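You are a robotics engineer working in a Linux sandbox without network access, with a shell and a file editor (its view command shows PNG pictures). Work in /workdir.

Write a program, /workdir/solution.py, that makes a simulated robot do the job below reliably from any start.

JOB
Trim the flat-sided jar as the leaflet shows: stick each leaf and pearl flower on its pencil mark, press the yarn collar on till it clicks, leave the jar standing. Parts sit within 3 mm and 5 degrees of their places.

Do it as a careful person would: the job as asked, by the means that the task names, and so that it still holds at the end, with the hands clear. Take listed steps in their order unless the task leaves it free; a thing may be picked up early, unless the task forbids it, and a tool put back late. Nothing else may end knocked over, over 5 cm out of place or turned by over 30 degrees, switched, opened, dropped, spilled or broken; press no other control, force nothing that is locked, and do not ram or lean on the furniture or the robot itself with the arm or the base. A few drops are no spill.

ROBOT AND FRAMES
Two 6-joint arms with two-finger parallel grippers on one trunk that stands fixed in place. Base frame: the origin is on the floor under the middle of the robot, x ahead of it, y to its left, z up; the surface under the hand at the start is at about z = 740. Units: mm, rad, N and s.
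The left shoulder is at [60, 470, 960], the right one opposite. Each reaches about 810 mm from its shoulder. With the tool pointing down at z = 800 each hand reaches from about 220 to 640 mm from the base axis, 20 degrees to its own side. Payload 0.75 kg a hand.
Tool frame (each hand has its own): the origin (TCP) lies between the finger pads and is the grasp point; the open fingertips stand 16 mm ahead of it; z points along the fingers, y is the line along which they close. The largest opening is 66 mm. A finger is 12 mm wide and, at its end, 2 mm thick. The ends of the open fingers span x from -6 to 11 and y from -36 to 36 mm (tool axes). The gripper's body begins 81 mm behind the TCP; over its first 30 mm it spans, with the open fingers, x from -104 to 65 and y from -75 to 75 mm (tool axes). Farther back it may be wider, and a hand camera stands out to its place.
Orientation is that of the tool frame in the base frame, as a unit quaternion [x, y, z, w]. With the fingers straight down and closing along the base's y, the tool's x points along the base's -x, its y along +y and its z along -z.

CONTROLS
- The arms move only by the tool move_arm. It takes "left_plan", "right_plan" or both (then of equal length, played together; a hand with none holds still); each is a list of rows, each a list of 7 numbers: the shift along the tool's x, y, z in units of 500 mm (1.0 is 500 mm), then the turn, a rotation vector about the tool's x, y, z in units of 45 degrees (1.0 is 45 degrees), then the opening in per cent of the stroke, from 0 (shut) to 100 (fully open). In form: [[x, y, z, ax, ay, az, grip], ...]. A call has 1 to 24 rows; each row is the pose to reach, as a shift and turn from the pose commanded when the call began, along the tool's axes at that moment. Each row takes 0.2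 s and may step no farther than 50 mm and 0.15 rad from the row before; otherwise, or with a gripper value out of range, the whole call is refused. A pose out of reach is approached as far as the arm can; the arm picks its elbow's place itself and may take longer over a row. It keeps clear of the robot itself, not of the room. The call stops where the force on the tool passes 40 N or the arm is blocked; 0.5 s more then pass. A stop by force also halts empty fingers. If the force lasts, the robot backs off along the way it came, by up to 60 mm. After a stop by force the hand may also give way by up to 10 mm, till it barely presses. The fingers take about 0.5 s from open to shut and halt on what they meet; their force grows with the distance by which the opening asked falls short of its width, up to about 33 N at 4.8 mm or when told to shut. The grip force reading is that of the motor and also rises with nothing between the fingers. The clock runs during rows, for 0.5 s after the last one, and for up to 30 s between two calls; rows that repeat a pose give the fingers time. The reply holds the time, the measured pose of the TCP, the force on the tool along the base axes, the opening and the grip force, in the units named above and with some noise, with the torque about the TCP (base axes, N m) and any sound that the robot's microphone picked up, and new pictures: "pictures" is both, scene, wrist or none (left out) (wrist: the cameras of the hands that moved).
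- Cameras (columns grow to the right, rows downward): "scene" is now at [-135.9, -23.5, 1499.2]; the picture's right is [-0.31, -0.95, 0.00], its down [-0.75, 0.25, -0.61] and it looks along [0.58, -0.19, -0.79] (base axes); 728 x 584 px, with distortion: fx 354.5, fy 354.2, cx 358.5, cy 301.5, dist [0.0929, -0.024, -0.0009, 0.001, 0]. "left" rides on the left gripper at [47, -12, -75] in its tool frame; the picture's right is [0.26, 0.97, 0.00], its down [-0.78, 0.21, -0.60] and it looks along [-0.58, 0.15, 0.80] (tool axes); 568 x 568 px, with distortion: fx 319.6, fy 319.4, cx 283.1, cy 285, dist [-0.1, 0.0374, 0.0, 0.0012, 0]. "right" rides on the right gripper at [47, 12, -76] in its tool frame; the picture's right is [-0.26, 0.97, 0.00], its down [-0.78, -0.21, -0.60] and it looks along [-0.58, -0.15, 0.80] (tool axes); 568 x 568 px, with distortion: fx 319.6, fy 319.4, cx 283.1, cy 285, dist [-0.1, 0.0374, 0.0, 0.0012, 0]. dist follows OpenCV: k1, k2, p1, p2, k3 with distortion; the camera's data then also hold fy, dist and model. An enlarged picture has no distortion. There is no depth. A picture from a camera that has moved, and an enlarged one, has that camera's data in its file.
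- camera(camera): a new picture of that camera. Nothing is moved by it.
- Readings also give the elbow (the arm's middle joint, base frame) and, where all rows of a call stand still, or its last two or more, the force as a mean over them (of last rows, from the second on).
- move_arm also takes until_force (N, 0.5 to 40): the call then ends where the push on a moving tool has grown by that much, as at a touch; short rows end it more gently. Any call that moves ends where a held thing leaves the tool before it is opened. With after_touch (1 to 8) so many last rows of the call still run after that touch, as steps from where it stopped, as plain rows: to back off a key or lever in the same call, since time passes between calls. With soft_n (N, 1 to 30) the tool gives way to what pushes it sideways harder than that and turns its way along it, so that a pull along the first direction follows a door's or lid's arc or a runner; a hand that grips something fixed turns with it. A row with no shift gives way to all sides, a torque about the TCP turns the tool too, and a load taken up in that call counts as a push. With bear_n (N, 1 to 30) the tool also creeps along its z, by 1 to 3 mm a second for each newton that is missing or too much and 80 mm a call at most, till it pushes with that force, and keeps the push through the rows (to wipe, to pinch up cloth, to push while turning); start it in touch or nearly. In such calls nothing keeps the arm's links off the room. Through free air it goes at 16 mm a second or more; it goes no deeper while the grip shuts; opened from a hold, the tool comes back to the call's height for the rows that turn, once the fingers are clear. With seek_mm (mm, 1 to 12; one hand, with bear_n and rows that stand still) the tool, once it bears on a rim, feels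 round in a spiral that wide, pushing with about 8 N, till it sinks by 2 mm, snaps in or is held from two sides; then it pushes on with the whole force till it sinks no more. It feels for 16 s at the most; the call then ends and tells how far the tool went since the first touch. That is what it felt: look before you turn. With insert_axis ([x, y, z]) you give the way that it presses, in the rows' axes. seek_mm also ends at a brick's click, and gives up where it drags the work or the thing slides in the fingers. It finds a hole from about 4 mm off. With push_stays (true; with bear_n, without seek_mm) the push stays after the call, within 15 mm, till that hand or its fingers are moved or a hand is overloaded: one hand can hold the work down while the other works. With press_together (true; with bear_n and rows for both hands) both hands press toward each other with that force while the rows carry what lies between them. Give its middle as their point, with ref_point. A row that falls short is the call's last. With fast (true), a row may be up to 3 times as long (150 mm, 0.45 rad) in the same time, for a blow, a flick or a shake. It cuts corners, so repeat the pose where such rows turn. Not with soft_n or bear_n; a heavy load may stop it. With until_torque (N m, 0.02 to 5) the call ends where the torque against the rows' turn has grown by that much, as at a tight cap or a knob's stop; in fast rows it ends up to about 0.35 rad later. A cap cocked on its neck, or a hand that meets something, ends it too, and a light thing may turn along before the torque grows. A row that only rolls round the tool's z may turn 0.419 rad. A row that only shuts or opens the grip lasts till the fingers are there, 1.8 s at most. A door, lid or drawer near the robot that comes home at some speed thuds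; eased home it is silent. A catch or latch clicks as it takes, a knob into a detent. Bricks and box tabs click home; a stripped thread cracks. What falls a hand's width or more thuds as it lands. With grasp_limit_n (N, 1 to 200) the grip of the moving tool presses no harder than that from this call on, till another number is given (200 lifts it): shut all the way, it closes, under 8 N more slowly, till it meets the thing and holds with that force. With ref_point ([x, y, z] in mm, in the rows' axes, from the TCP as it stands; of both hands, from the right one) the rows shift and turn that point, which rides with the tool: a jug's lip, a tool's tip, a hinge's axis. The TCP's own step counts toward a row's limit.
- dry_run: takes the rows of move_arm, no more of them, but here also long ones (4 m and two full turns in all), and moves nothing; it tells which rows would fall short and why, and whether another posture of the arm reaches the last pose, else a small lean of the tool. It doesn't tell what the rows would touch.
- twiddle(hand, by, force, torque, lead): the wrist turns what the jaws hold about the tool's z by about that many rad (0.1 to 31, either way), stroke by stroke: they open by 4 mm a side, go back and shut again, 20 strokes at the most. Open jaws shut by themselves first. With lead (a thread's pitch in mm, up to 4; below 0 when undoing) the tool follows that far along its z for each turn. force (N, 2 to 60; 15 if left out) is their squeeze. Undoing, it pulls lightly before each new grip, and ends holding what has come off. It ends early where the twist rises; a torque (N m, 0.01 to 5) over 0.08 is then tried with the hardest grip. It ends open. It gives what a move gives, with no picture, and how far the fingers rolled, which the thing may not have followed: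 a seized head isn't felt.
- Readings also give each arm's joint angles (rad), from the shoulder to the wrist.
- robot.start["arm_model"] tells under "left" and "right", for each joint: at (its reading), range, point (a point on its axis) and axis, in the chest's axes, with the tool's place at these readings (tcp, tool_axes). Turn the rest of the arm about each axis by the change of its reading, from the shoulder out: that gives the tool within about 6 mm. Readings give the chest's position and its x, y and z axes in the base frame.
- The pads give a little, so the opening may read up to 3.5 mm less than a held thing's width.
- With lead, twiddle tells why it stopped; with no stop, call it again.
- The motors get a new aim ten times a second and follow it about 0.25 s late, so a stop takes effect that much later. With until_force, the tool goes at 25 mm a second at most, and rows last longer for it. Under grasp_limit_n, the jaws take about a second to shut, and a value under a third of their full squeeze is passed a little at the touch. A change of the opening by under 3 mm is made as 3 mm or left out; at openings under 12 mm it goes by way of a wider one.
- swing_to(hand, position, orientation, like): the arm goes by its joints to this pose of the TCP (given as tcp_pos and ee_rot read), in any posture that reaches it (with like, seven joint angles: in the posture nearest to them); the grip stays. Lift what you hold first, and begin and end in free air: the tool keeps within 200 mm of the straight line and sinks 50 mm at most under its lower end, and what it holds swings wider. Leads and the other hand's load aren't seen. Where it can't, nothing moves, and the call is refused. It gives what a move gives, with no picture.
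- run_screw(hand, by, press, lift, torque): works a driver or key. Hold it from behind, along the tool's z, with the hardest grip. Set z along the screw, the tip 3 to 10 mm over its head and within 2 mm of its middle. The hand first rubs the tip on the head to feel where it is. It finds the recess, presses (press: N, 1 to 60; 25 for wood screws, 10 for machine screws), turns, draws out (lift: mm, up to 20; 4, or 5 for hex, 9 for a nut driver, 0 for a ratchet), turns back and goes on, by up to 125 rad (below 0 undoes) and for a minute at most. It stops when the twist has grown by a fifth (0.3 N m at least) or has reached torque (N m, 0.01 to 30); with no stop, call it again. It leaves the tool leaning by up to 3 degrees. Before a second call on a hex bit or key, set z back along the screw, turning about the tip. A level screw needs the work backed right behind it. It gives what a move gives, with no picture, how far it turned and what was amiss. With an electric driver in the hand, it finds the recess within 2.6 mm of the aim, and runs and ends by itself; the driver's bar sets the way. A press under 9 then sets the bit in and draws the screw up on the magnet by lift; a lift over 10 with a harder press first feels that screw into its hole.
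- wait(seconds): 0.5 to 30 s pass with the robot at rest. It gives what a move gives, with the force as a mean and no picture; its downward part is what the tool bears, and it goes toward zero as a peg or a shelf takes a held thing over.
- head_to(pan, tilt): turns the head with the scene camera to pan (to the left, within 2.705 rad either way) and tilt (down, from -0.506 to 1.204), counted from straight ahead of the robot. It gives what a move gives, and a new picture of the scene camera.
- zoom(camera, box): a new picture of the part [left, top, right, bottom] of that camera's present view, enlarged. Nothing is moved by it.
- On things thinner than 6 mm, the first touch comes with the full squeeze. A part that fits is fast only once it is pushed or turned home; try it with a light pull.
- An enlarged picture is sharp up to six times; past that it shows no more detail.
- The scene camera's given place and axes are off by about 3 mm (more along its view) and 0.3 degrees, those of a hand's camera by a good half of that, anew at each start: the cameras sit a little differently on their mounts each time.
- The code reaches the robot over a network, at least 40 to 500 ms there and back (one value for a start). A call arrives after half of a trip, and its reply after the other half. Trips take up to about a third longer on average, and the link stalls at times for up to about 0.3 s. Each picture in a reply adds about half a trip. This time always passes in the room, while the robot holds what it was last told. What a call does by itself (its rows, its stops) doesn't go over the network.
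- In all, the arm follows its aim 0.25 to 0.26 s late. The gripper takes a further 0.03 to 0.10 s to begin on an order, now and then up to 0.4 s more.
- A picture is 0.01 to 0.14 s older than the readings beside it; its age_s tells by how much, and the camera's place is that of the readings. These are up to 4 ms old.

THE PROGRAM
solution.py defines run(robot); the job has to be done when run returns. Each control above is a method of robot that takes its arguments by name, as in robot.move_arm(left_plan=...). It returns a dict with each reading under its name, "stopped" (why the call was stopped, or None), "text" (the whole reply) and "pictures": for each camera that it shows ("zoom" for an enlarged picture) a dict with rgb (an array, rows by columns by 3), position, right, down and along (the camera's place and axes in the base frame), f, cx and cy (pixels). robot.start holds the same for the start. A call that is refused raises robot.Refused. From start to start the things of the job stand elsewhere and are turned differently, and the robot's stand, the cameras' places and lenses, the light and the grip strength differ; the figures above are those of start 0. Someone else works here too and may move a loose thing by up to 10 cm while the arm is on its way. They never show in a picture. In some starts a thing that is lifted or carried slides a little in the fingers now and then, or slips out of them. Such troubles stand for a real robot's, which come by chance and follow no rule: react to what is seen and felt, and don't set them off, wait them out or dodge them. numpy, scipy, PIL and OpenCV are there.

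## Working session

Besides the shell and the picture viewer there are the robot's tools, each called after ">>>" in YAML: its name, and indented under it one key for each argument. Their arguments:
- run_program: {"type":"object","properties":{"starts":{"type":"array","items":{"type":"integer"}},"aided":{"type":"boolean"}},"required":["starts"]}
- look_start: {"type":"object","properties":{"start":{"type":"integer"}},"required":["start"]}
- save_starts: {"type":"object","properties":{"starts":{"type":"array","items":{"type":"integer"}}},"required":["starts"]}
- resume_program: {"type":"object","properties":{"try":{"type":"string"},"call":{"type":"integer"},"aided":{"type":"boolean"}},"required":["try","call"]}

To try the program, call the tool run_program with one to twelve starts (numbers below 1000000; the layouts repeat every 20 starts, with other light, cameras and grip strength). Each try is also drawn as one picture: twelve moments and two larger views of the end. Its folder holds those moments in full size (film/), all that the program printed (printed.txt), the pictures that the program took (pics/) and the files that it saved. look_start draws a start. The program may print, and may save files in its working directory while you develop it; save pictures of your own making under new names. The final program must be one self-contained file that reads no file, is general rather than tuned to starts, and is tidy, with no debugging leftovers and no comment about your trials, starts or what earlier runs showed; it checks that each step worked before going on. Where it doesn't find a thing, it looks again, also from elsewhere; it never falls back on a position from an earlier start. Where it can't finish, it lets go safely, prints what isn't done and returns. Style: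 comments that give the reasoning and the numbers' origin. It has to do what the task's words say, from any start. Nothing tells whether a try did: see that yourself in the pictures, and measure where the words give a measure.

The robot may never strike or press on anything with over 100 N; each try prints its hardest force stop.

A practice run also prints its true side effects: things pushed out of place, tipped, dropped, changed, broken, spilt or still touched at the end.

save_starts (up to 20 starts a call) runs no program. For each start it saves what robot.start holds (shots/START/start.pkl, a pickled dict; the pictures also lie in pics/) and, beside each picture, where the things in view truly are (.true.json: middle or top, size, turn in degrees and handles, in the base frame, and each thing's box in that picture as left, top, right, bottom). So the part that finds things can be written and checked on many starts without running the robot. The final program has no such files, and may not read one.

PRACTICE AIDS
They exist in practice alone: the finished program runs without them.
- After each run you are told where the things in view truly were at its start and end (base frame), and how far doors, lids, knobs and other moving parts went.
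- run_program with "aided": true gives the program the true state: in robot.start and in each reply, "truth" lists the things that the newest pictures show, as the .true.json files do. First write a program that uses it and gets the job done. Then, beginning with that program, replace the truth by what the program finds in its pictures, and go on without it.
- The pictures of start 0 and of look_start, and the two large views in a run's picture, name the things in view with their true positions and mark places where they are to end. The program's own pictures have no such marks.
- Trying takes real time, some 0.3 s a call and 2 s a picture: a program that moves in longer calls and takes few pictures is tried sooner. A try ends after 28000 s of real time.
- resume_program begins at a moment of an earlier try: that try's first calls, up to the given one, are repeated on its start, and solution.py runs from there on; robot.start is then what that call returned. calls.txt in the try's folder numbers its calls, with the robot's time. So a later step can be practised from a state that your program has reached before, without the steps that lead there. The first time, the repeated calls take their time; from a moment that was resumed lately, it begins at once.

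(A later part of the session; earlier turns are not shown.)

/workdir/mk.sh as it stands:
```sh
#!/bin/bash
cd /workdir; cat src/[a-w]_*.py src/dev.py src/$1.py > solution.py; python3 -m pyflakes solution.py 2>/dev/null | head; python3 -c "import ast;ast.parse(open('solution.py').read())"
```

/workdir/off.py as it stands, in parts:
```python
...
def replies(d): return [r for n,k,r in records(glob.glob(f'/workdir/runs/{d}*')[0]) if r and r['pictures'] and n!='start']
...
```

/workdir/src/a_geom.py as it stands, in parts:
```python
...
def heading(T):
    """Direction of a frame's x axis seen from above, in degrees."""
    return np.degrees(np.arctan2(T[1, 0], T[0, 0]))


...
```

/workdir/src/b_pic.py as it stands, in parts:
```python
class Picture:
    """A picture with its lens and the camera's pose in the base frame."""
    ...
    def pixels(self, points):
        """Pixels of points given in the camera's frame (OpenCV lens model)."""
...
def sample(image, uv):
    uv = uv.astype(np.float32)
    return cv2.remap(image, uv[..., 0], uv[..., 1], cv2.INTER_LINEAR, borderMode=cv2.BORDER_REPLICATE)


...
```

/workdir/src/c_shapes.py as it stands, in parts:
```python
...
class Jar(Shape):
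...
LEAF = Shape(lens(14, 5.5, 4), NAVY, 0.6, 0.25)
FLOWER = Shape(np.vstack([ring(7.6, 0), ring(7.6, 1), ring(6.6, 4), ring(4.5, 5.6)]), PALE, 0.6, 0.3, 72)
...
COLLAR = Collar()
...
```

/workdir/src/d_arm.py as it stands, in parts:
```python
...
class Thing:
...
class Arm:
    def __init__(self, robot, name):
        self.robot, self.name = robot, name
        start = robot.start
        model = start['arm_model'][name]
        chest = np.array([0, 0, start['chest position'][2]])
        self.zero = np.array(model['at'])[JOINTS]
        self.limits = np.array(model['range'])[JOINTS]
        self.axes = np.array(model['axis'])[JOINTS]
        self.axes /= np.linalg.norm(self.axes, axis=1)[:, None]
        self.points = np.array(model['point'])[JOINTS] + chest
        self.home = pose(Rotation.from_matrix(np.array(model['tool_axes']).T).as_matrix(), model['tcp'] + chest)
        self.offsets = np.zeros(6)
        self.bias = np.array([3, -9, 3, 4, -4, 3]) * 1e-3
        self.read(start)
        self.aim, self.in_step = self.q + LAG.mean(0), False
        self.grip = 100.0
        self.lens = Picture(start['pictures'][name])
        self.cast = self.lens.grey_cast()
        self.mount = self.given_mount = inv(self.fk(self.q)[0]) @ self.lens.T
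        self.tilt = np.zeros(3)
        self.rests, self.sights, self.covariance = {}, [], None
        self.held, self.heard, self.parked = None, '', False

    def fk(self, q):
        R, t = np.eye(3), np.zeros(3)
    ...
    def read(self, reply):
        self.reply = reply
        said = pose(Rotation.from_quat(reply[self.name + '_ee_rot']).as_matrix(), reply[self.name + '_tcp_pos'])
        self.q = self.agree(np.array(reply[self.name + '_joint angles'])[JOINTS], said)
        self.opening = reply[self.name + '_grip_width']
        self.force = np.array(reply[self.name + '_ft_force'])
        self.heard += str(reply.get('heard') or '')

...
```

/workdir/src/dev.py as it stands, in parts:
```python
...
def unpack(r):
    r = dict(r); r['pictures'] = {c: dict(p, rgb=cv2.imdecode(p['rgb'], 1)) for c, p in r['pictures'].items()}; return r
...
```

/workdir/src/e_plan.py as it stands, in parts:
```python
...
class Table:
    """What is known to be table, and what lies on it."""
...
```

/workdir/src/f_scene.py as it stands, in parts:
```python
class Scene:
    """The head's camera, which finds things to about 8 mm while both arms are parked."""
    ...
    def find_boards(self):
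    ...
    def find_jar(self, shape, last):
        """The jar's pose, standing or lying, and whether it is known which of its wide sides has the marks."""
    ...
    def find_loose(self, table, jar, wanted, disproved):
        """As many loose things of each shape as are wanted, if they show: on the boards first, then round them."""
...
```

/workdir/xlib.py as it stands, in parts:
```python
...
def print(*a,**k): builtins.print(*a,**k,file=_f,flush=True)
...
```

```bash
cd /workdir; cat src/e_plan.py src/f_scene.py src/dev.py src/x6.py; cat off.py
```

```text
TIP = np.array([3.5, 0, 16])
PAD = np.array([2.7, 0, 6])


def neck_grip(lean, around=0):
    """The tool in the jar's frame: `lean` degrees off the jar's axis, `around` degrees from the marked side."""
    R = rot_y(around) @ rot_x(lean - 90) @ np.array([[0, -1.0, 0], [-1, 0, 0], [0, 0, -1]])
    a = np.radians(lean)
    return pose(R, np.array([0, 114.5 + 6 * np.sin(a) + 10 * np.cos(a), -25]) - R @ PAD)


def top_grip(height, turned=0, lean=0):
    """The tool in a part's frame: from above, with the fingertips' lower corner at this height."""
    R = rot_z(turned) @ rot_y(lean) @ DOWN
    return pose(R, np.array([0, 0, height + 5.2 * abs(R[2, 0])]) - R @ TIP)


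def raised(T, height):
    return shift(0, 0, height) @ T


def backed(T):
    """The tool drawn back along its fingers till they are clear of the jar's neck."""
    return T @ shift(0, 0, -45)


def hovering(T):
    """The tool so far above and behind its place that the camera sees that place past the fingertips."""
    return raised(T, 42) @ shift(-10, 0, 0)


def flipped(J):
    return J @ shift(0, 0, -50) @ pose(rot_y(180))


def is_upright(J):
    return J[2, 1] > 0.9


def rising(J, n=15):
    """Poses that tip a lying jar up over the edge of its foot."""
    edge = np.r_[apply(J, [0, 0, -25])[:2], TABLE]
    axis = np.cross(J[:3, 1], [0, 0, 1])
    return [about(J, edge, turn(axis * f * np.pi / 2)) for f in np.linspace(0, 1, n + 1)]


def on_its_back(J):
    return J @ shift(0, 0, -50) @ pose(rot_x(-90)) @ shift(0, 0, 50)


def gliding(J, to, angle, n=None):
    """Poses that take a standing jar's axis to a place while it turns by an angle."""
    neck = apply(J, NECK)
    way = np.r_[to[:2] - neck[:2], 0]
    n = n or int(max(norm(way) / 15, abs(angle) / 6)) + 1
    return [shift(*way * f) @ about(J, neck, rot_z(angle * f)) for f in np.linspace(0, 1, n + 1)]


def outline(left, right, low, high):
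    """Points round a rectangle."""
    return along(np.array([(left, low, 0), (right, low, 0), (right, high, 0), (left, high, 0)], float), 44, 0, 0)[:, :3]


FOOT = outline(-38, 38, -50, 0)[:, [0, 2, 1]]
BED = outline(-40, 40, -50, 135)


class Table:
    """What is known to be table, and what lies on it."""

    def __init__(self, picture, boards):
        self.boards, self.things = boards, []
        corners = np.vstack([apply(B, BOARD.cloud) for B in boards])
        xs, ys = corners[:, 0].min() - 4 - np.arange(0, 200, 4), np.linspace(*[B[1, 3] for B in boards], 40)
        grid = np.stack(np.meshgrid(xs, ys, [TABLE]), -1)[:, :, 0]
        light = sample(picture.tints(corners[0], 1), picture.project(grid))[..., 2]
        edge = np.median(abs(light[:, 3:] - light[:, :-3]), 0) > 0.1
        if edge.any():
            corners = np.vstack([corners, grid[[0, -1], edge.argmax()]])
        self.far = corners[:, 0].max()
        self.rim = ConvexHull(corners[:, :2]).equations

    def within(self, points):
        return -(points[..., :2] @ self.rim[:, :2].T + self.rim[:, 2]).max(-1)

    def off_boards(self, points):
        """The distance to the nearest board, below 0 over one."""
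        points = np.concatenate([points[..., :2], 0 * points[..., :1]], -1)
        return np.min([(abs(apply(inv(B), points)[..., :2]) - [100, 120]).max(-1) for B in self.boards], 0)

    def off_things(self, points, but=None):
        return np.min([np.linalg.norm(points[..., :2] - thing.T[:2, 3], axis=-1) - thing.shape.radius
                       for thing in self.things if thing is not but] + [np.full(points.shape[:-1], 999.0)], 0)

    def room(self, points):
        return np.minimum(self.off_boards(points), self.off_things(points))

    def places(self, step):
        """A grid over the table."""
        grid = np.stack(np.meshgrid(np.arange(200, 750, step), np.arange(-650, 650, step), [0.0]), -1).reshape(-1, 3)
        return grid[self.within(grid) > 0]


def tipping(arm, J):
    """The grip and the joints' way for tipping up a jar that lies at J, with the run-in at both ends; or None."""
    up = J[2, :3]
    for lean, aside in ((70, 0), (70, -12), (70, 12), (70, -22), (70, 22), (78, -22), (78, 22), (60, -22), (60, 22)):
        grip = neck_grip(lean, np.degrees(np.arctan2(up[0], up[2])) + aside)
        path = [T @ grip for T in rising(J, 3)]
        if arm.postures([backed(path[0]), *path, backed(path[-1])]) is not None:
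            return grip
    return None


def beyond_reach(arms, J, places=np.zeros(3)):
    """By how much the farthest mark of a lying jar, shifted by each of `places`, is too far for its arm."""
    marks = apply(J, [mark[:3, 3] for mark in MARKS]) + places[..., None, :]
    shoulders = np.array([arms[part is FLOWER].points[1] for part in PARTS])
    return np.linalg.norm((marks - shoulders)[..., :2], axis=-1).max(-1) - 592


def choose_bed(table, arms):
    """Where to lay the jar down: with the most to spare to the boards, the table's rim and the arms' reach."""
    places, options = table.places(6), []
    for yaw in range(10, 71, 5):
        J = lying(0, 0, yaw)
        spots = places[beyond_reach(arms, J, places) < 0]
        bed = spots[:, None] + apply(J, BED)
        spare = np.min([table.room(bed).min(1), table.within(bed[:, BED[:, 1] < 100]).min(1),
                        -beyond_reach(arms, J, spots)], 0)
        options += [(min(s, 25) - 0.03 * x - 0.05 * abs(yaw - 40), x, y, yaw) for s, (x, y, _) in zip(spare, spots) if s > 2]
    for _, x, y, yaw in sorted(options, reverse=True)[:300]:
        if all(tipping(arms[1], lying(x + d, y + d, yaw)) is not None for d in (0, 8)):
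            return lying(x, y, yaw)
    raise Trouble('there is no room to lay the jar down')


def choose_meeting(table, arms, J):
    """Where to stand the jar for the collar: both arms must reach it from straight above."""
    places = table.places(6)
    reach = np.max([np.linalg.norm((places - arm.points[1])[:, :2], axis=1) for arm in arms], 0)
    foot = places[:, None] + apply(J, FOOT) - apply(J, NECK)
    spare = np.min([table.room(foot).min(1), table.within(foot).min(1), 580 - reach], 0)
    if spare.max() < 2:
        raise Trouble('there is no room to stand the jar where both arms reach it')
    return places[spare.argmax()]


def carrying(arm, J, to, angle):
    """The grip on a standing jar and the way round in which the arm can carry and turn it; or None."""
    for lean in (0, 15, 30, 45):
        options = []
        for way in (angle, angle - np.copysign(360, angle))[:1 + (abs(angle) > 90)]:
            for around in range(0, 360, 20):
                grip = neck_grip(lean, around)
                path = [T @ grip for T in gliding(J, to, way, int(abs(way) / 45) + 2)]
                qs = arm.postures([backed(path[0]), *path, backed(path[-1])])
                if qs is not None:
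                    options.append((abs(qs[:, 5]).max() + abs(qs[:, 3]).max() + abs(way) / 100, around, way))
        if options:
            _, around, way = min(options)
            return neck_grip(lean, around), way
    return None


def choose_grip(arm, table, shape, here, there, height, turns=(0, 180)):
    """The part's frame (of those that look alike) and the grip on it that suit both taking it and putting it down."""
    for lean in (0, 15, -15):
        options = []
        for turned in turns:
            grip = top_grip(height, turned, lean)
            for P in [here @ pose(rot_z(a)) for a in range(0, 360, shape.period)]:
                ends = [arm.postures([T @ grip, hovering(T @ grip)]) for T in (P, there)]
                if ends[0] is not None and ends[1] is not None:
                    bracket = apply(P @ grip, [-104, 0, -90])
                    cost = abs(ends[0][0, 5]) + abs(ends[1][0, 5]) + max(0, bracket[0] - table.far) / 40
                    options.append((cost, P, grip))
        if options:
            return min(options, key=lambda option: option[0])[1:]
    raise Trouble(f'the {arm.name} arm cannot reach a part or its place')


class Scene:
    """The head's camera, which finds things to about 8 mm while both arms are parked."""

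    def __init__(self, robot):
        self.robot = robot
        self.whole = Picture(robot.head_to(pan=0, tilt=0.95)['pictures']['scene'])
        self.whole.cast = self.whole.grey_cast()

    def look(self):
        self.whole = Picture(self.robot.camera(camera='scene')['pictures']['scene'], self.whole.cast)

    def look_at(self, points, margin):
        reply = self.robot.zoom(camera='scene', box=self.whole.box(points, margin))
        return Picture(reply['pictures']['zoom'], self.whole.cast)

    def find_boards(self):
        guesses = [pose(rot_z(angle), (0, 0, TABLE)) for angle in range(0, 180, 8)]
        fits = [Fit([self.whole], BOARD, T, [20, 20, 2, 0.003, 0.003, 0.2])
                for _, T in scan(self.whole, BOARD, guesses, (450, 0), (170, 525), 350)[:4]]
        boards = [fit.T for fit in fits if fit.share > 0.65][:2]
        if len(boards) < 2:
            raise Trouble('the two boards are not to be seen')
        return sorted(boards, key=lambda B: -B[1, 3])

    def find_jar(self, shape, last):
        """The jar's pose, standing or lying, and whether it is known which of its wide sides has the marks."""
        on_side = pose(rot_y(90), (25, 0, -12))
        kinds = [[standing(0, 0, yaw) for yaw in range(0, 180, 15)],
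                 [lying(0, 0, yaw) for yaw in range(0, 360, 12)],
                 [lying(0, 0, yaw) @ on_side for yaw in range(0, 360, 12)]]
        if last is not None and not is_upright(last):
            kinds[:2] = kinds[1::-1]
        spread = [20, 20, 3, 0.005, 0.005, 0.2]
        for guesses in kinds:
            for _, T in scan(self.whole, shape, guesses, (450, 0), (190, 330), 110)[:3]:
                rough = Fit([self.whole], shape, T, spread, (5, 3, 2, 2))
                if rough.share < 0.55:
                    continue
                picture = self.look_at(apply(rough.T, shape.cloud), 25)
                fits = [Fit([picture], shape, J, spread) for J in (rough.T, flipped(rough.T))]
                dbg('  jar?', rough.T[:3, 3], [(round(f.share, 2), round(f.face, 2), f.face_shown) for f in fits])
                fits.sort(key=lambda fit: (fit.good, fit.face_shown, -fit.T[1, 2]))
                if fits[1].good:
                    found = fits[1].T
                    level = min((J for T in guesses for J in (T, flipped(T))), key=lambda J: norm(gap(J, found)[3:]))
                    J = pose(turn([0, 0, gap(level, found)[5]]) @ level[:3, :3], [*found[:2, 3], level[2, 3]])
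                    return J, fits[0].face_shown or fits[1].face_shown
        raise Trouble('the jar is not to be seen')

    def resting(self, table, jar, T):
        """Moves a pose along the line of sight to what the thing can lie on: with the doubt about its height."""
        eye = self.whole.T[:3, 3]

        def at(height):
            return shift(*(T[:3, 3] - eye) * (height - T[2, 3]) / (T[2, 3] - eye[2])) @ T

        u, v, _ = apply(inv(jar.T), at(TABLE + 50)[:3, 3])
        if jar.T[2, 2] > 0.9 and abs(u) < 36 and 0 < v < 110:
            return at(TABLE + 50), 2
        if table.off_boards(at(TABLE + 18)[:3, 3]) < 0:
            return at(TABLE + 26), 6
        return at(TABLE), 2

    def find_loose(self, table, jar, wanted, disproved):
        """As many loose things of each shape as are wanted, if they show: on the boards first, then round them."""
        guesses = {COLLAR: collar_poses(), FLOWER: [shift(0, 0, TABLE + 25)],
                   LEAF: [pose(rot_z(angle), (0, 0, TABLE + 25)) for angle in range(0, 180, 12)]}
        left, right = (B[:2, 3] for B in table.boards)
        things = []
        for middle in (left, right, (left + right) / 2 - [40, 0], left + [0, 200], right - [0, 200]):
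            missing = [shape for shape in guesses if sum(thing.shape is shape for thing in things) < wanted[shape]]
            if not missing:
                break
            picture = self.look_at([*middle, TABLE + 25], 160)
            if jar.T[2, 2] < 0.9:
                picture.hide(apply(jar.T, jar.shape.cloud))
            for k, T in jar.shape.stuck.items():
                picture.hide(apply(jar.T @ T, PARTS[k].cloud * 1.25))
            for shape in missing:
                for thing in things:
                    picture.hide(apply(thing.T, thing.shape.cloud * 1.15))
                slack = 0.2 if shape is COLLAR else 0.003
                for score, T in scan(picture, shape, guesses[shape], middle, (180, 180), 120)[:wanted[shape] + 3]:
                    fit = Fit([picture], shape, T, [3, 3, 2, slack, slack, 0.2])
                    T, height = (fit.T, 6) if shape is COLLAR else self.resting(table, jar, fit.T)
                    dbg('  loose?', shape.kind, T[:3, 3], f'{score:.2f} {fit.share:.2f} {fit.pearls:.2f}') if score > 0.3 or fit.good else 0
                    if (fit.good and score > LEAST_SCORE[shape] and table.within(T[:3, 3]) > -70
                            and sum(thing.shape is shape for thing in things) < wanted[shape]
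                            and all(norm(T[:2, 3] - place[:2]) > 12 for place in disproved)):
                        things.append(Thing(shape, T, (6, 6, height, 1.0 if shape is FLOWER else 0.1)))
        return things


LEAST_SCORE = {COLLAR: 0.25, LEAF: 0.45, FLOWER: 0.35}


def collar_poses():
    """The collar lying flat, or leaning on a board's edge, which tilts it by about 40 degrees."""
    return [shift(0, 0, TABLE + 20)] + [pose(rot_z(a) @ rot_y(40), (0, 0, TABLE + 22)) for a in range(0, 360, 30)]


import builtins, pickle
np.set_printoptions(precision=2, suppress=True, linewidth=200)
_f = open('dbg.txt', 'w')
def dbg(*a, **k): builtins.print(*a, **k, file=_f, flush=True)
def truth(r, name): return [t for t in r['truth'] if name in t['name']]
def show(a, t=''):
    T = a.tool; r = a.reply
    dbg(t, r['clock'], T[:3, 3], np.degrees(rotvec(T[:3, :3] @ DOWN.T)), 'F', a.force, 'M', r[a.name+'_ft_torque'], 'g', a.opening, r[a.name + '_grip_force'], 'c-q', np.round((a.aim - a.q) * 1000, 1), r['stopped'] or '', [l for l in r['text'].split('\n') if 'ound' in l or 'click' in l])
def szoom(robot, P, w=50):
    s = Picture(robot.start['pictures']['scene']) if 'scene' in robot.start['pictures'] else SCENE
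    m = s.project(np.array(P, float))
    return robot.zoom(camera='scene', box=[int(m[0] - w), int(m[1] - w * .8), int(m[0] + w), int(m[1] + w * .8)])
class Rec:
    """records every reply; replays the first n of an earlier record"""
    def __init__(s, robot, replay=None, n=0):
        s.robot = robot; s.Refused = getattr(robot, 'Refused', RuntimeError); s.old = []
        s.out = open('rec.pkl', 'wb'); s.n = 0
        if replay:
            f = open(replay + '/rec.pkl', 'rb')
            try:
                while len(s.old) <= n: s.old.append(pickle.load(f))
            except EOFError: pass
            first = s.old.pop(0); s.start = unpack(first[2]); pickle.dump(first, s.out)
        else:
            s.start = robot.start; pickle.dump(('start', {}, pack(s.start)), s.out)
    def __getattr__(s, name):
        def call(**k):
            s.n += 1
            if s.old:
                item = s.old.pop(0)
                if item[0] != name: raise RuntimeError(f'replay diverged at {s.n}: {item[0]} vs {name}')
                pickle.dump(item, s.out); s.out.flush()
                if item[2] is None: raise s.Refused('replayed')
                return unpack(item[2])
            try: r = getattr(s.robot, name)(**k)
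            except s.Refused as e:
                dbg('REFUSED', name, e); pickle.dump((name, k, None), s.out); raise
            pickle.dump((name, k, pack(r)), s.out); s.out.flush()
            return r
        return call
def pack(r):
    r = dict(r); r['pictures'] = {c: dict(p, rgb=cv2.imencode('.png', np.asarray(p['rgb']))[1]) for c, p in (r.get('pictures') or {}).items()}; return r
def unpack(r):
    r = dict(r); r['pictures'] = {c: dict(p, rgb=cv2.imdecode(p['rgb'], 1)) for c, p in r['pictures'].items()}; return r
def records(path):
    f = open(path + '/rec.pkl', 'rb')
    try:
        while True: yield pickle.load(f)
    except EOFError: pass
def run(robot):
    Job(Rec(robot)).work()
import glob,sys,os
for f in sorted(glob.glob('/workdir/src/[a-w]_*.py')): exec(open(f).read())
exec(open('/workdir/src/dev.py').read().replace("open('dbg.txt', 'w')","sys.stdout"))
import json,time
class R: pass
def load(n):
    r=R(); r.start=pickle.load(open(f'/workdir/shots/{n}/start.pkl','rb'))
    th={}
    for c in('scene','left','right'):
        for t in json.load(open(f'/workdir/shots/{n}/pics/000_{c}.true.json'))['things']: th[(t['name'],tuple(t['centre']))]=t
    return r,list(th.values())
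def replies(d): return [r for n,k,r in records(glob.glob(f'/workdir/runs/{d}*')[0]) if r and r['pictures'] and n!='start']
def pic(r): return Picture(list(unpack(r)['pictures'].values())[0])
def draw(p,fits,size=400,box=None):
    im=p.rgb.copy(); im[p.clear<.5]=im[p.clear<.5]//2+np.uint8([40,0,40]); s=3; im=cv2.resize(im,None,fx=s,fy=s,interpolation=cv2.INTER_CUBIC); U=[]
    for f in fits:
        P,N,K,S,_,O,F,V=measure(p,f.shape,f.T,f.shape.cell); U.append(p.project(P))
    if box and U:
        u=np.vstack(U); c=(u.min(0)+u.max(0))/2*s; h=np.ptp(u,axis=0).max()*s*box/2
    else: c=np.array(im.shape[1::-1])/2; h=c.max()
    k=size/(2*h); im=cv2.warpAffine(cv2.GaussianBlur(im,(0,0),max(.4/k,.3)),np.array([[k,0,(h-c[0])*k],[0,k,(h-c[1])*k]]),(size,size))
    for f in fits:
        P,N,K,S,_,O,F,V=measure(p,f.shape,f.T,f.shape.cell)
        for u,ok in zip((((p.project(P)+.5)*s-.5)+h-c)*k,F&(abs(O-f.swell*(K!=LINE))<2*S+.1)): cv2.circle(im,tuple(int(round(x)) for x in u),1,(0,255,0) if ok else (255,0,0),-1)
    return im
def save(ims,cols,out='/workdir/pics/m.png'):
    ims=list(ims)
    while len(ims)%cols: ims.append(0*ims[0])
    cv2.imwrite(out,np.vstack([np.hstack(ims[i:i+cols]) for i in range(0,len(ims),cols)])[...,::-1])
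```

```bash
cd /workdir; cat src/g_job.py
```

```text
JAR_WEIGHT = 4.0
OVER_PARTS, OVER_JAR = 832.0, 910.0
WIDTHS = {LEAF: 11.0, FLOWER: 15.5, COLLAR: 51.0}
SEAT = pose(rot_x(-90), (0, 120, -25))


class Job:
    def __init__(self, robot):
        self.robot = robot
        self.arms = self.left, self.right = Arm(robot, 'left'), Arm(robot, 'right')
        self.scene = self.table = self.jar = None
        self.face_known = self.collar_on = False
        self.disproved = []

    @property
    def over(self):
        return OVER_JAR if self.jar is None or is_upright(self.jar.T) else OVER_PARTS

    def alone(self, arm):
        """The arms work in turn, the other one out of the way."""
        (self.left if arm is self.right else self.right).park()
        return arm

    def survey(self):
        for arm in self.arms:
            arm.park()
        for arm in self.arms:
            if arm.mount is arm.given_mount:
                arm.find_mount()
        if self.scene is None:
            self.scene = Scene(self.robot)
        else:
            self.scene.look()
        self.table = Table(self.scene.whole, self.scene.find_boards())
        shape = self.jar.shape if self.jar else Jar()
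        J, self.face_known = self.scene.find_jar(shape, self.jar and self.jar.T)
        self.jar = Thing(shape, J, (6, 6, 0.3, 0.04))
        left = [part for k, part in enumerate(PARTS) if k not in shape.stuck]
        wanted = {COLLAR: int(not self.collar_on), LEAF: left.count(LEAF), FLOWER: left.count(FLOWER)}
        self.table.things = self.scene.find_loose(self.table, self.jar, wanted, self.disproved)
        dbg('SURVEY', self.robot.n, J[:3, 3], heading(J), self.face_known, [(t.shape.kind, t.T[:3, 3].round().tolist()) for t in self.table.things])

    # ---- the jar

    def watch_jar(self, arm, T, always=True):
        """Looks at the jar from as many sides as it takes for the tool to come to T within about 1.5 mm."""
        jar = self.jar
        middle = apply(jar.T, jar.shape.middle)
        if is_upright(jar.T):
            face = wrap(np.degrees(np.arctan2(-jar.T[1, 2], -jar.T[0, 2])) - arm.outward(middle))
            near = np.clip(face, -90, 90)
            views = [(240, 40, near, 0), (240, 35, near * 0.4, 0), (230, 22, near * 0.7, 55), (230, 22, near * 0.7, -55),
                     (240, 30, 0, 0), (260, 45, 0, 0), (240, 30, -near * 0.4, 0)]
        else:
            views = [(250, 20, 0, 0), (210, 25, 0, 55), (210, 25, 0, -55), (180, 10, 0, 0), (230, 35, 40, 0), (230, 35, -40, 0)]
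        seen = missed = 0
        for view in views:
            if (seen or not always) and arm.doubt(jar, T) < 1.7:
                return
            V = arm.view(apply(jar.T, jar.shape.middle), *view)
            if arm.posture(V) is None:
                continue
            self.alone(arm).travel(V, self.over)
            fit = arm.see(jar)
            if fit is None and not self.face_known:
                jar.put(flipped(jar.T), jar.rest.spread)
                fit = arm.see(jar)
                self.face_known = fit is not None
                if fit is None:
                    jar.put(flipped(jar.T), jar.rest.spread)
            seen, missed = seen + (fit is not None), missed + (fit is None)
            self.face_known |= fit is not None and fit.face_shown
            if missed > seen + 1:
                break
        dbg('  watched', seen, missed, arm.doubt(jar, T))
        if not seen or arm.doubt(jar, T) > 3.5:
            raise Trouble('the jar is not where it was')

    def take_jar(self, arm, grip):
        jar = self.jar
        self.watch_jar(arm, jar.T @ grip, always=False)
        self.alone(arm).jaws(64)
        arm.travel(backed(jar.T @ grip), self.over + 20)
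        before = jar.T
        if arm.see(jar) is None or norm(gap(before, jar.T)[:3]) > 12:
            raise Trouble('the jar is not where it was')
        for _ in range(3):
            arm.move(jar.T @ grip, step=12)
            dbg('  neck', gap(jar.T @ grip, arm.tool)[:3])
            if norm(gap(jar.T @ grip, arm.tool)[:3]) < 1.8:
                break
        held = inv(arm.tool) @ jar.T
        held[1, 3] -= apply(held, NECK)[1]
        arm.jaws(0)
        arm.held = (jar, held)
        self.check_grip(arm)
        return inv(held)

    def check_grip(self, arm):
        """The pads give, so the opening reads up to 3.5 mm under the width of what is held."""
        width = WIDTHS.get(arm.held[0].shape, 42.0)
        if not width - 4.5 < arm.opening < width + 3:
            dbg('  LOST', arm.opening, self.robot.n)
            if arm.opening < 2:
                arm.held = None
            raise Trouble(f'the {arm.name} hand has not got what it should hold')

    def leave_jar(self, arm, J):
        self.check_grip(arm)
        arm.jaws(60)
        arm.held = None
        self.jar.put(J, (4, 4, 0.3, 0.06))
        arm.move(backed(arm.tool), step=12)

    def carry_jar(self, to, angle):
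        """Takes the standing jar to a place and turns it, or as much of that as one arm can do in one grip."""
        J = self.jar.T
        hops = [(to, angle), (to, 0), (choose_meeting(self.table, self.arms, J), 0)]
        for (to, angle), arm in [(hop, arm) for hop in hops for arm in self.arms[::-1]]:
            plan = norm(apply(J, NECK)[:2] - to[:2]) + abs(angle) > 5 and carrying(arm, J, to, angle)
            if plan:
                break
        else:
            raise Trouble('no arm can carry the jar from where it stands')
        dbg('CARRY', self.robot.n, arm.name, to, plan[1])
        grip = self.take_jar(arm, plan[0])
        path = gliding(self.jar.T, to, plan[1] - wrap(heading(self.jar.T) - heading(J)) * (angle != 0))
        swept = np.array([apply(T, FOOT) for T in path])
        lift = 58 if self.table.off_things(swept).min() < 5 else 30 if self.table.off_boards(swept).min() < 5 else 10
        arm.move(raised(path[0], lift) @ grip, step=8, load=JAR_WEIGHT)
        self.check_grip(arm)
        arm.follow(arm.solve([raised(T, lift) @ grip for T in path[1:]], arm.q), JAR_WEIGHT)
        dbg('  carried', gap(raised(path[-1], lift) @ grip, arm.tool) * [1, 1, 1, 57, 57, 57])
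        self.check_grip(arm)
        arm.move(path[-1] @ grip, step=5)
        dbg('  down', gap(path[-1] @ grip, arm.tool) * [1, 1, 1, 57, 57, 57], arm.force)
        self.leave_jar(arm, path[-1])

    def tip_jar(self):
        """Lays the standing jar on its back, or stands the lying one up, with the edge of its foot on the table."""
        down = is_upright(self.jar.T)
        plans = [(arm, tipping(arm, on_its_back(self.jar.T) if down else self.jar.T)) for arm in self.arms[::-1]]
        plans = [plan for plan in plans if plan[1] is not None]
        if not plans:
            raise Trouble('no arm can stand the jar up where it lies')
        arm, grip = plans[0]
        dbg('TIP', self.robot.n, down, arm.name)
        grip = self.take_jar(arm, grip)
        path = rising(on_its_back(self.jar.T))[::-1] if down else rising(self.jar.T)
        arm.follow(arm.solve([raised(T, 2) @ grip for T in path[:-1]], arm.q), JAR_WEIGHT / 2)
        self.check_grip(arm)
        arm.move(path[-1] @ grip, step=4)
        dbg('  down', gap(path[-1] @ grip, arm.tool) * [1, 1, 1, 57, 57, 57], arm.force)
        self.leave_jar(arm, path[-1])

    def lay_jar(self):
        """Gets the jar on its back where both arms reach its marks."""
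        for _ in range(6):
            if self.jar.T[2, 2] > 0.9 and beyond_reach(self.arms, self.jar.T) < 4:
                return
            if is_upright(self.jar.T):
                arm = self.right if self.jar.T[1, 3] < 120 else self.left
                self.watch_jar(arm, self.jar.T @ neck_grip(30), always=not self.face_known)
                J = self.jar.T
                bed = apply(on_its_back(J), BED)
                if (beyond_reach(self.arms, on_its_back(J)) > -5 or self.table.room(bed).min() < 3
                        or self.table.within(bed[BED[:, 1] < 100]).min() < 0 or tipping(self.right, on_its_back(J)) is None):
                    goal = rising(choose_bed(self.table, self.arms))[-1]
                    self.carry_jar(apply(goal, NECK), wrap(heading(goal) - heading(J)))
                    continue
            self.tip_jar()
        raise Trouble('the jar could not be laid down')

    def stand_jar(self):
        """Gets the jar standing where the left arm reaches it from straight above."""
        if not is_upright(self.jar.T):
            self.tip_jar()
        for _ in range(3):
            if norm((apply(self.jar.T, NECK) - self.left.points[1])[:2]) < 582:
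                return
            self.carry_jar(choose_meeting(self.table, self.arms, self.jar.T), 0)
        raise Trouble('the jar could not be brought to the left arm')

    # ---- leaves and flowers

    def loose(self, shape):
        """The loose thing of this shape that is nearest to the jar, where it might be in the way."""
        things = [thing for thing in self.table.things if thing.shape is shape]
        if not things:
            raise Trouble('a part is not to be seen')
        return min(things, key=lambda thing: norm((thing.T[:3, 3] - apply(self.jar.T, self.jar.shape.middle))[:2]))

    def look_round(self, arm, part):
        """A slanted look, which with the one from above gives the part's height. Glitter may glare from one side."""
        for side in (0, 45, -45):
            V = arm.view(part.T[:3, 3], 175, 30, side)
            if arm.posture(V) is not None:
                self.alone(arm).travel(V, self.over)
                if arm.see(part):
                    return
        self.disproved.append(part.T[:3, 3])
        raise Trouble('a part is not where it was')

    def take_part(self, arm, part, grip, opening):
        """Grips a part that the hand hovers over and has just seen."""
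        arm.jaws(opening)
        arm.approach(part.T @ grip, within=1.3)
        held = inv(arm.tool) @ part.T
        held[1, 3] = 0
        arm.jaws(0, 200 if part.shape is COLLAR else 12)
        dbg('  took', self.robot.n, arm.opening, held[:3, 3], arm.force)
        arm.held = (part, held)
        self.check_grip(arm)

    def look_with(self, arm, points):
        """A picture of the held part and the points. It tells anew how the part sits in the fingers."""
        self.check_grip(arm)
        part, held = arm.held
        picture = arm.look_at(np.vstack([apply(arm.tool @ held, part.shape.cloud), points]), 6)
        slack = 0.05 if part.shape is COLLAR else 0.003
        fit = recognise(picture, part.shape, arm.tool @ held, np.array([1, 1, 0.4, slack, slack, 0.06]), 6)
        dbg('  in hand', self.robot.n, fit and (gap(arm.tool @ held, fit.T) * [1, 1, 1, 57, 57, 57], round(fit.share, 2)))
        if fit:
            arm.held = (part, inv(arm.tool) @ fit.T)
        picture.hide(apply(arm.tool @ arm.held[1], part.shape.cloud * 1.1))
        return picture

    def set_part(self, arm, k, grip):
        """Carries the held part to mark k, lets it go there and hovers over it."""
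        jar, part = self.jar, arm.held[0]
        for _ in range(2):
            before = jar.T
            arm.travel(hovering(jar.T @ MARKS[k] @ grip), OVER_PARTS)
            if arm.see(jar, self.look_with(arm, apply(jar.T @ MARKS[k], ring(30, 0)))) is None:
                raise Trouble('the jar is not where it was')
            if norm(gap(before, jar.T)[:3]) < 8:
                break
        held = arm.held[1]
        T = jar.T @ MARKS[k] @ grip
        lies = T @ held
        miss = gap(lies, jar.T @ MARKS[k])
        T = shift(*miss[:2], 0.4 + max(miss[2], -0.5)) @ about(T, lies[:3, 3], turn([0, 0, miss[5]]))
        arm.approach(T, within=0.9)
        self.check_grip(arm)
        dbg('  set', self.robot.n, arm.force)
        arm.jaws(WIDTHS[part.shape] + 5)
        arm.held = None
        part.put(jar.T @ MARKS[k], (2, 2, 0.3, 0.08))
        self.rise(arm, T)

    def rise(self, arm, T):
        arm.follow(arm.solve([raised(T, 4), raised(T, 12), raised(T, 28), hovering(T)], arm.q))

    def check_part(self, arm, part, k):
        """Where the part lies in the frame of mark k, from one picture of both it and the jar."""
        jar = self.jar
        picture = arm.look_at(apply(jar.T @ MARKS[k], ring(36, 0)), 0)
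        if arm.see(part, picture) is None:
            raise Trouble('a part is not where it was put')
        picture.hide(apply(part.T, part.shape.cloud * 1.2))
        if arm.see(jar, picture) is None:
            raise Trouble('the jar is not where it was')
        off = inv(jar.T @ MARKS[k]) @ part.T
        dbg(' OFF', k, off[:3, 3], heading(off))
        return off

    def stick(self, k):
        shape, arm = PARTS[k], self.arms[PARTS[k] is FLOWER]
        self.lay_jar()
        jar, part = self.jar, self.loose(shape)
        dbg('STICK', k, self.robot.n, arm.reply['clock'])
        _, grip = choose_grip(arm, self.table, shape, part.T, jar.T @ MARKS[k], 0.5)
        self.watch_jar(arm, jar.T @ MARKS[k] @ grip, always=False)
        self.look_round(arm, part)
        P, grip = choose_grip(arm, self.table, shape, part.T, jar.T @ MARKS[k], 0.5)
        arm.travel(hovering(P @ grip), OVER_PARTS)
        rest = part.rest
        if arm.see(part) is None or part.rest is not rest:
            raise Trouble('a part is not where it was')
        part.T = part.T @ pose(rot_z(shape.period * round(wrap(heading(P) - heading(part.T)) / shape.period)))
        opening = WIDTHS[shape] + (6 if part.T[2, 3] > TABLE + 45 else 12)
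        for attempt in range(4):
            self.take_part(arm, part, grip, opening)
            self.set_part(arm, k, grip)
            off = self.check_part(arm, part, k)
            if norm(off[:2, 3]) < 1.5 + 0.25 * attempt and abs(heading(off)) < 2.5 + 0.4 * attempt:
                break
            opening = WIDTHS[shape] + 6
        else:
            raise Trouble('a part will not lie on its mark')
        top = part.T @ top_grip(shape.cloud[:, 2].max() + 0.3) @ pose(rot_z(0))
        top = part.T @ shift(0, 0, shape.cloud[:, 2].max()) @ grip
        arm.jaws(0)
        arm.approach(raised(top, 0.7), within=1.3)
        pressed, T = arm.push(12, 5)
        dbg('  pressed', self.robot.n, pressed, gap(top, T)[:3], arm.heard)
        self.rise(arm, top)
        off = self.check_part(arm, part, k)
        if pressed < 6 or abs(gap(top, T)[2]) > 3.5:
            raise Trouble('a part was not pressed on')
        jar.shape.stuck[k] = MARKS[k] @ off
        self.table.things.remove(part)

    # ---- the collar

    def find_collar(self, arm, collar):
        """Fits the collar, tilt and all, to two pictures from different sides."""
        pictures, T = [], collar.T
        for view in ((200, 25, 0, 0), (170, 5, 0, 0), (190, 25, 50, 0), (190, 25, -50, 0), (230, 40, 0, 0)):
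            V = arm.view(T[:3, 3], *view)
            if arm.posture(V) is None:
                continue
            self.alone(arm).travel(V, self.over)
            picture = arm.look_at(T[:3, 3], 65)
            guesses = [T] + [shift(*T[:2, 3], 0) @ G for G in collar_poses()]
            for _, G in search(picture, COLLAR, guesses, 35)[:1]:
                fit = Fit(pictures + [picture], COLLAR, G, [8, 8, 8, 0.3, 0.3, 0.3], (5, 3, 2, 1, 0.7))
                dbg('  collar', self.robot.n, fit.T[:3, 3], fit.T[:3, 2], fit.share)
                if fit.good:
                    pictures.append(picture)
                    T = fit.T
            if len(pictures) == 2:
                collar.put(T, collar.rest.spread)
                return
        raise Trouble('the collar is not where it was')

    def put_aside(self, arm):
        """Puts what the hand holds on the nearest free spot of the table or a board."""
        part, held = arm.held
        places = self.table.places(10)
        off = self.table.off_boards(places)
        jar = np.linalg.norm(places[:, None, :2] - apply(self.jar.T, self.jar.shape.cloud)[:, :2], axis=-1).min(1)
        spare = np.min([abs(off), self.table.off_things(places, part), self.table.within(places), jar - 35], 0)
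        places[:, 2] = TABLE + 18 * (off < 0)
        now = arm.tool @ held
        lowest = min(apply(now, part.shape.cloud)[:, 2].min(), apply(arm.tool, TIP)[2])
        free = places[spare > part.shape.radius + 20]
        for place in sorted(free, key=lambda place: norm(place[:2] - now[:2, 3]) + 0.5 * norm(place - arm.points[1])):
            T = shift(*place - [*now[:2, 3], lowest - 0.5]) @ arm.tool
            if arm.postures([T, hovering(T)]) is not None:
                arm.travel(raised(T, 35), self.over)
                arm.approach(T, within=3, learn=False)
                arm.jaws(WIDTHS[part.shape] + 12)
                arm.held = None
                part.put(T @ held, (5, 5, 3, 0.1))
                arm.move(raised(T, 45))
                return
        raise Trouble('there is no room to put a part down')

    def take_collar(self, arm, collar):
        """A leaning collar is gripped where its wall is upright, and laid flat first."""
        for _ in range(3):
            self.find_collar(arm, collar)
            axis, middle = collar.T[:3, 2] * np.sign(collar.T[2, 2]), collar.T[:3, 3]
            flat = axis[2] > 0.98
            here = pose(rot_z(np.degrees(np.arctan2(axis[1], axis[0]))), middle)
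            if flat:
                P, grip = choose_grip(arm, self.table, COLLAR, here, self.jar.T @ SEAT, -3, range(0, 360, 30))
            else:
                P, grip = choose_grip(arm, self.table, LEAF, here, here, -1)
            arm.jaws(66)
            arm.travel(hovering(P @ grip), self.over)
            tilt = np.eye(4) if flat else inv(P) @ collar.T
            fit = recognise(arm.look_at(middle, 40), COLLAR, P @ tilt, np.array([1.5, 1.5, 0.5, 0.01, 0.01, 0.01]), 10)
            if fit is None:
                raise Trouble('the collar is not where it was')
            dbg('  over collar', fit.T[:3, 3] - middle, fit.share)
            collar.T = pose(P[:3, :3], fit.T[:3, 3])
            self.take_part(arm, collar, grip, 66)
            if flat:
                return grip
            arm.held = (collar, arm.held[1] @ tilt)
            arm.move(raised(arm.tool, 40), step=10)
            self.check_grip(arm)
            self.put_aside(arm)
        raise Trouble('the collar will not lie flat')

    def press_collar(self):
        self.stand_jar()
        arm, jar, collar = self.left, self.jar, self.loose(COLLAR)
        dbg('COLLAR', self.robot.n, arm.reply['clock'])
        self.watch_jar(arm, jar.T @ neck_grip(0, 90))
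        grip = self.take_collar(arm, collar)
        for _ in range(3):
            arm.travel(raised(jar.T @ SEAT @ grip, 50) @ shift(-25, 0, 0), OVER_JAR + 10)
            before = jar.T
            if arm.see(jar, self.look_with(arm, apply(jar.T, jar.shape.cloud))) is None:
                raise Trouble('the jar is not where it was')
            T = jar.T @ SEAT @ grip
            T = shift(*gap(T @ arm.held[1], jar.T @ SEAT)[:3]) @ T
            arm.approach(raised(T, 20), within=1.0)
            self.check_grip(arm)
            arm.heard = ''
            arm.move(raised(T, 1), step=4)
            dbg('  on neck', gap(T, arm.tool)[:3], arm.force, arm.heard)
            if gap(T, arm.tool)[2] < 8:
                break
            arm.move(raised(T, 30), step=8)
        else:
            raise Trouble('the collar will not go over the neck')
        for force in (12, 18, 24, 29):
            if not arm.heard:
                pressed, at = arm.push(force, 3)
                dbg('  push', force, pressed, gap(T, at)[:3], arm.heard)
        arm.jaws(66)
        arm.held = None
        arm.move(raised(T, 45), step=10)
        self.collar_on = bool(arm.heard)
        V = arm.view(apply(jar.T, NECK), 170, 45)
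        arm.travel(V, OVER_JAR)
        fit = recognise(arm.look_at(apply(jar.T, NECK), 60), COLLAR, jar.T @ SEAT, np.array([2, 2, 2, 0.05, 0.05, 0.01]), 10)
        dbg('  seated', fit and (gap(jar.T @ SEAT, fit.T), fit.share))

    # ---- the whole

    def let_go(self, arm):
        """Sets down what the hand may hold and draws the hand back."""
        if arm.held and arm.held[0].shape in WIDTHS and arm.opening > 4:
            arm.move(raised(arm.tool, max(0, self.over - arm.tool[2, 3])))
            self.put_aside(arm)
        elif arm.held and arm.opening > 4:
            J = arm.tool @ arm.held[1]
            arm.move(raised(arm.tool, TABLE - apply(J, self.jar.shape.cloud)[:, 2].min()), step=5)
            arm.jaws(60)
        arm.held = None
        if not arm.parked:
            arm.move(backed(arm.tool), step=12)

    def work(self):
        steps = [lambda k=k: self.stick(k) for k in range(7)] + [self.press_collar]
        done, troubles, fresh = 0, 0, False
        while done < len(steps) and troubles < 5:
            try:
                if not fresh:
                    for arm in self.arms:
                        self.let_go(arm)
                    self.survey()
                    fresh = True
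                steps[done]()
                done += 1
            except (Trouble, self.robot.Refused) as trouble:
                print('Looking again:', trouble)
                dbg('TROUBLE', self.robot.n, trouble)
                troubles, fresh = troubles + 1, False
        for arm in self.arms:
            arm.park()
        dbg('END', done, self.robot.n, self.left.reply['clock'], np.degrees(self.left.offsets), np.degrees(self.right.offsets))
```

```bash
cd /workdir; python3 - <<'E'
s=open('src/d_arm.py').read()
s=s.replace("        self.held, self.heard, self.parked = None, '', False\n","")
s=s.replace("        self.read(start)\n","        self.held, self.heard, self.parked = None, '', False\n        self.read(start)\n")
open('src/d_arm.py','w').write(s)
E
./mk.sh x6; cat > t_smoke.py <<'E'
from off import *
# offline smoke test: scene-only functions on recorded data
for d in ('017_start21','017_start32','017_start25'):
    rs=replies(d)
    class Rob:
        def head_to(s,**k): return unpack(rs[0])
        def zoom(s,camera,box):
            p=unpack(rs[0])['pictures']['scene']
            P=Picture(p); l,t,r,b=box; k=728/(r-l)
            # undistorted enlarged picture
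            f=P.f[0]*k; c=(P.c-[l,t])*k
            X,Y=np.meshgrid(np.arange(728.),np.arange(584.))
            uv=P.pixels(np.dstack([(X-c[0])/f,(Y-c[1])/f,0*X+1])*100)
            q=dict(p,rgb=sample(P.rgb,uv),f=f,fy=f,cx=c[0],cy=c[1],dist=[0]*5)
            return {'pictures':{'zoom':q}}
    t=time.time(); s=Scene(Rob()); B=s.find_boards(); tb=Table(s.whole,B); sh=Jar()
    try:
        J,fk=s.find_jar(sh,None); print(J[:3,3],heading(J),fk,time.time()-t)
        th=s.find_loose(tb,Thing(sh,J,(1,1,1,1)),{COLLAR:1,LEAF:3,FLOWER:4},[]); print(len(th),time.time()-t)
    except Trouble as e: print(e)
E
python3 t_smoke.py 2>&1 | tail -70
```

```text
  jar? [ 479.11 -101.93  742.06] [(np.float64(0.59), np.float64(0.0), np.False_), (np.float64(0.58), np.float64(0.0), np.True_)]
the jar is not to be seen
  jar? [453.91 -63.03 741.51] [(np.float64(0.49), np.float64(0.0), np.False_), (np.float64(0.48), np.float64(0.0), np.False_)]
the jar is not to be seen
  jar? [ 533.4  -144.83  741.06] [(np.float64(0.7), np.float64(0.0), np.False_), (np.float64(0.7), np.float64(0.0), np.True_)]
the jar is not to be seen
```

>>> run_program:
  starts: [0]

```text
start 0: the program ran to its end; ended at 727 s after 456 calls; force stops 0; side effects: none; picture: runs/019_start0/film.png
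truly, at the start (base frame, mm): flat-sided jar middle [455.0, -100.0, 804.0], turned -90.0 degrees; glitter leaf middle [326.0, 132.0, 772.0], turned -92.0 degrees; glitter leaf middle [391.0, 130.0, 772.0], turned -92.0 degrees; glitter leaf middle [456.0, 128.0, 772.0], turned -92.0 degrees; large pearl flower middle [409.0, -325.0, 773.0], turned -80.0 degrees; large pearl flower middle [423.0, -399.0, 773.0], turned -63.0 degrees; large pearl flower middle [483.0, -312.0, 773.0], turned -46.0 degrees; large pearl flower middle [497.0, -386.0, 773.0], turned -29.0 degrees; yarn collar middle [468.0, 189.0, 766.0], turned -77.0 degrees; leaf board middle [392.0, 165.0, 755.0], turned -92.0 degrees; jar leaflet middle [710.0, 5.0, 873.0], turned -78.0 degrees; flower board middle [462.0, -362.0, 755.0], turned -80.0 degrees
truly, at the end (base frame, mm): flat-sided jar middle [321.0, -48.0, 804.0], turned 45.0 degrees; glitter leaf middle [327.0, -80.0, 820.0], turned 45.0 degrees; glitter leaf middle [340.0, -67.0, 824.0], turned -134.0 degrees; glitter leaf middle [355.0, -53.0, 820.0], turned -135.0 degrees; yarn collar middle [321.0, -48.0, 860.0], turned 133.0 degrees; flower board middle [461.0, -361.0, 755.0], turned -80.0 degrees; leaf board middle [389.0, 166.0, 755.0], turned -92.0 degrees
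Looking again: the left hand has not got what it should hold
Looking again: a part will not lie on its mark
Looking again: the right arm was stopped: stopped in row 14 (right hand): the held thing left the tool; the commanded pose is now the measured one
Looking again: a pose is out of the left arm's reach
Looking again: the way leads out of the left arm's reach
```

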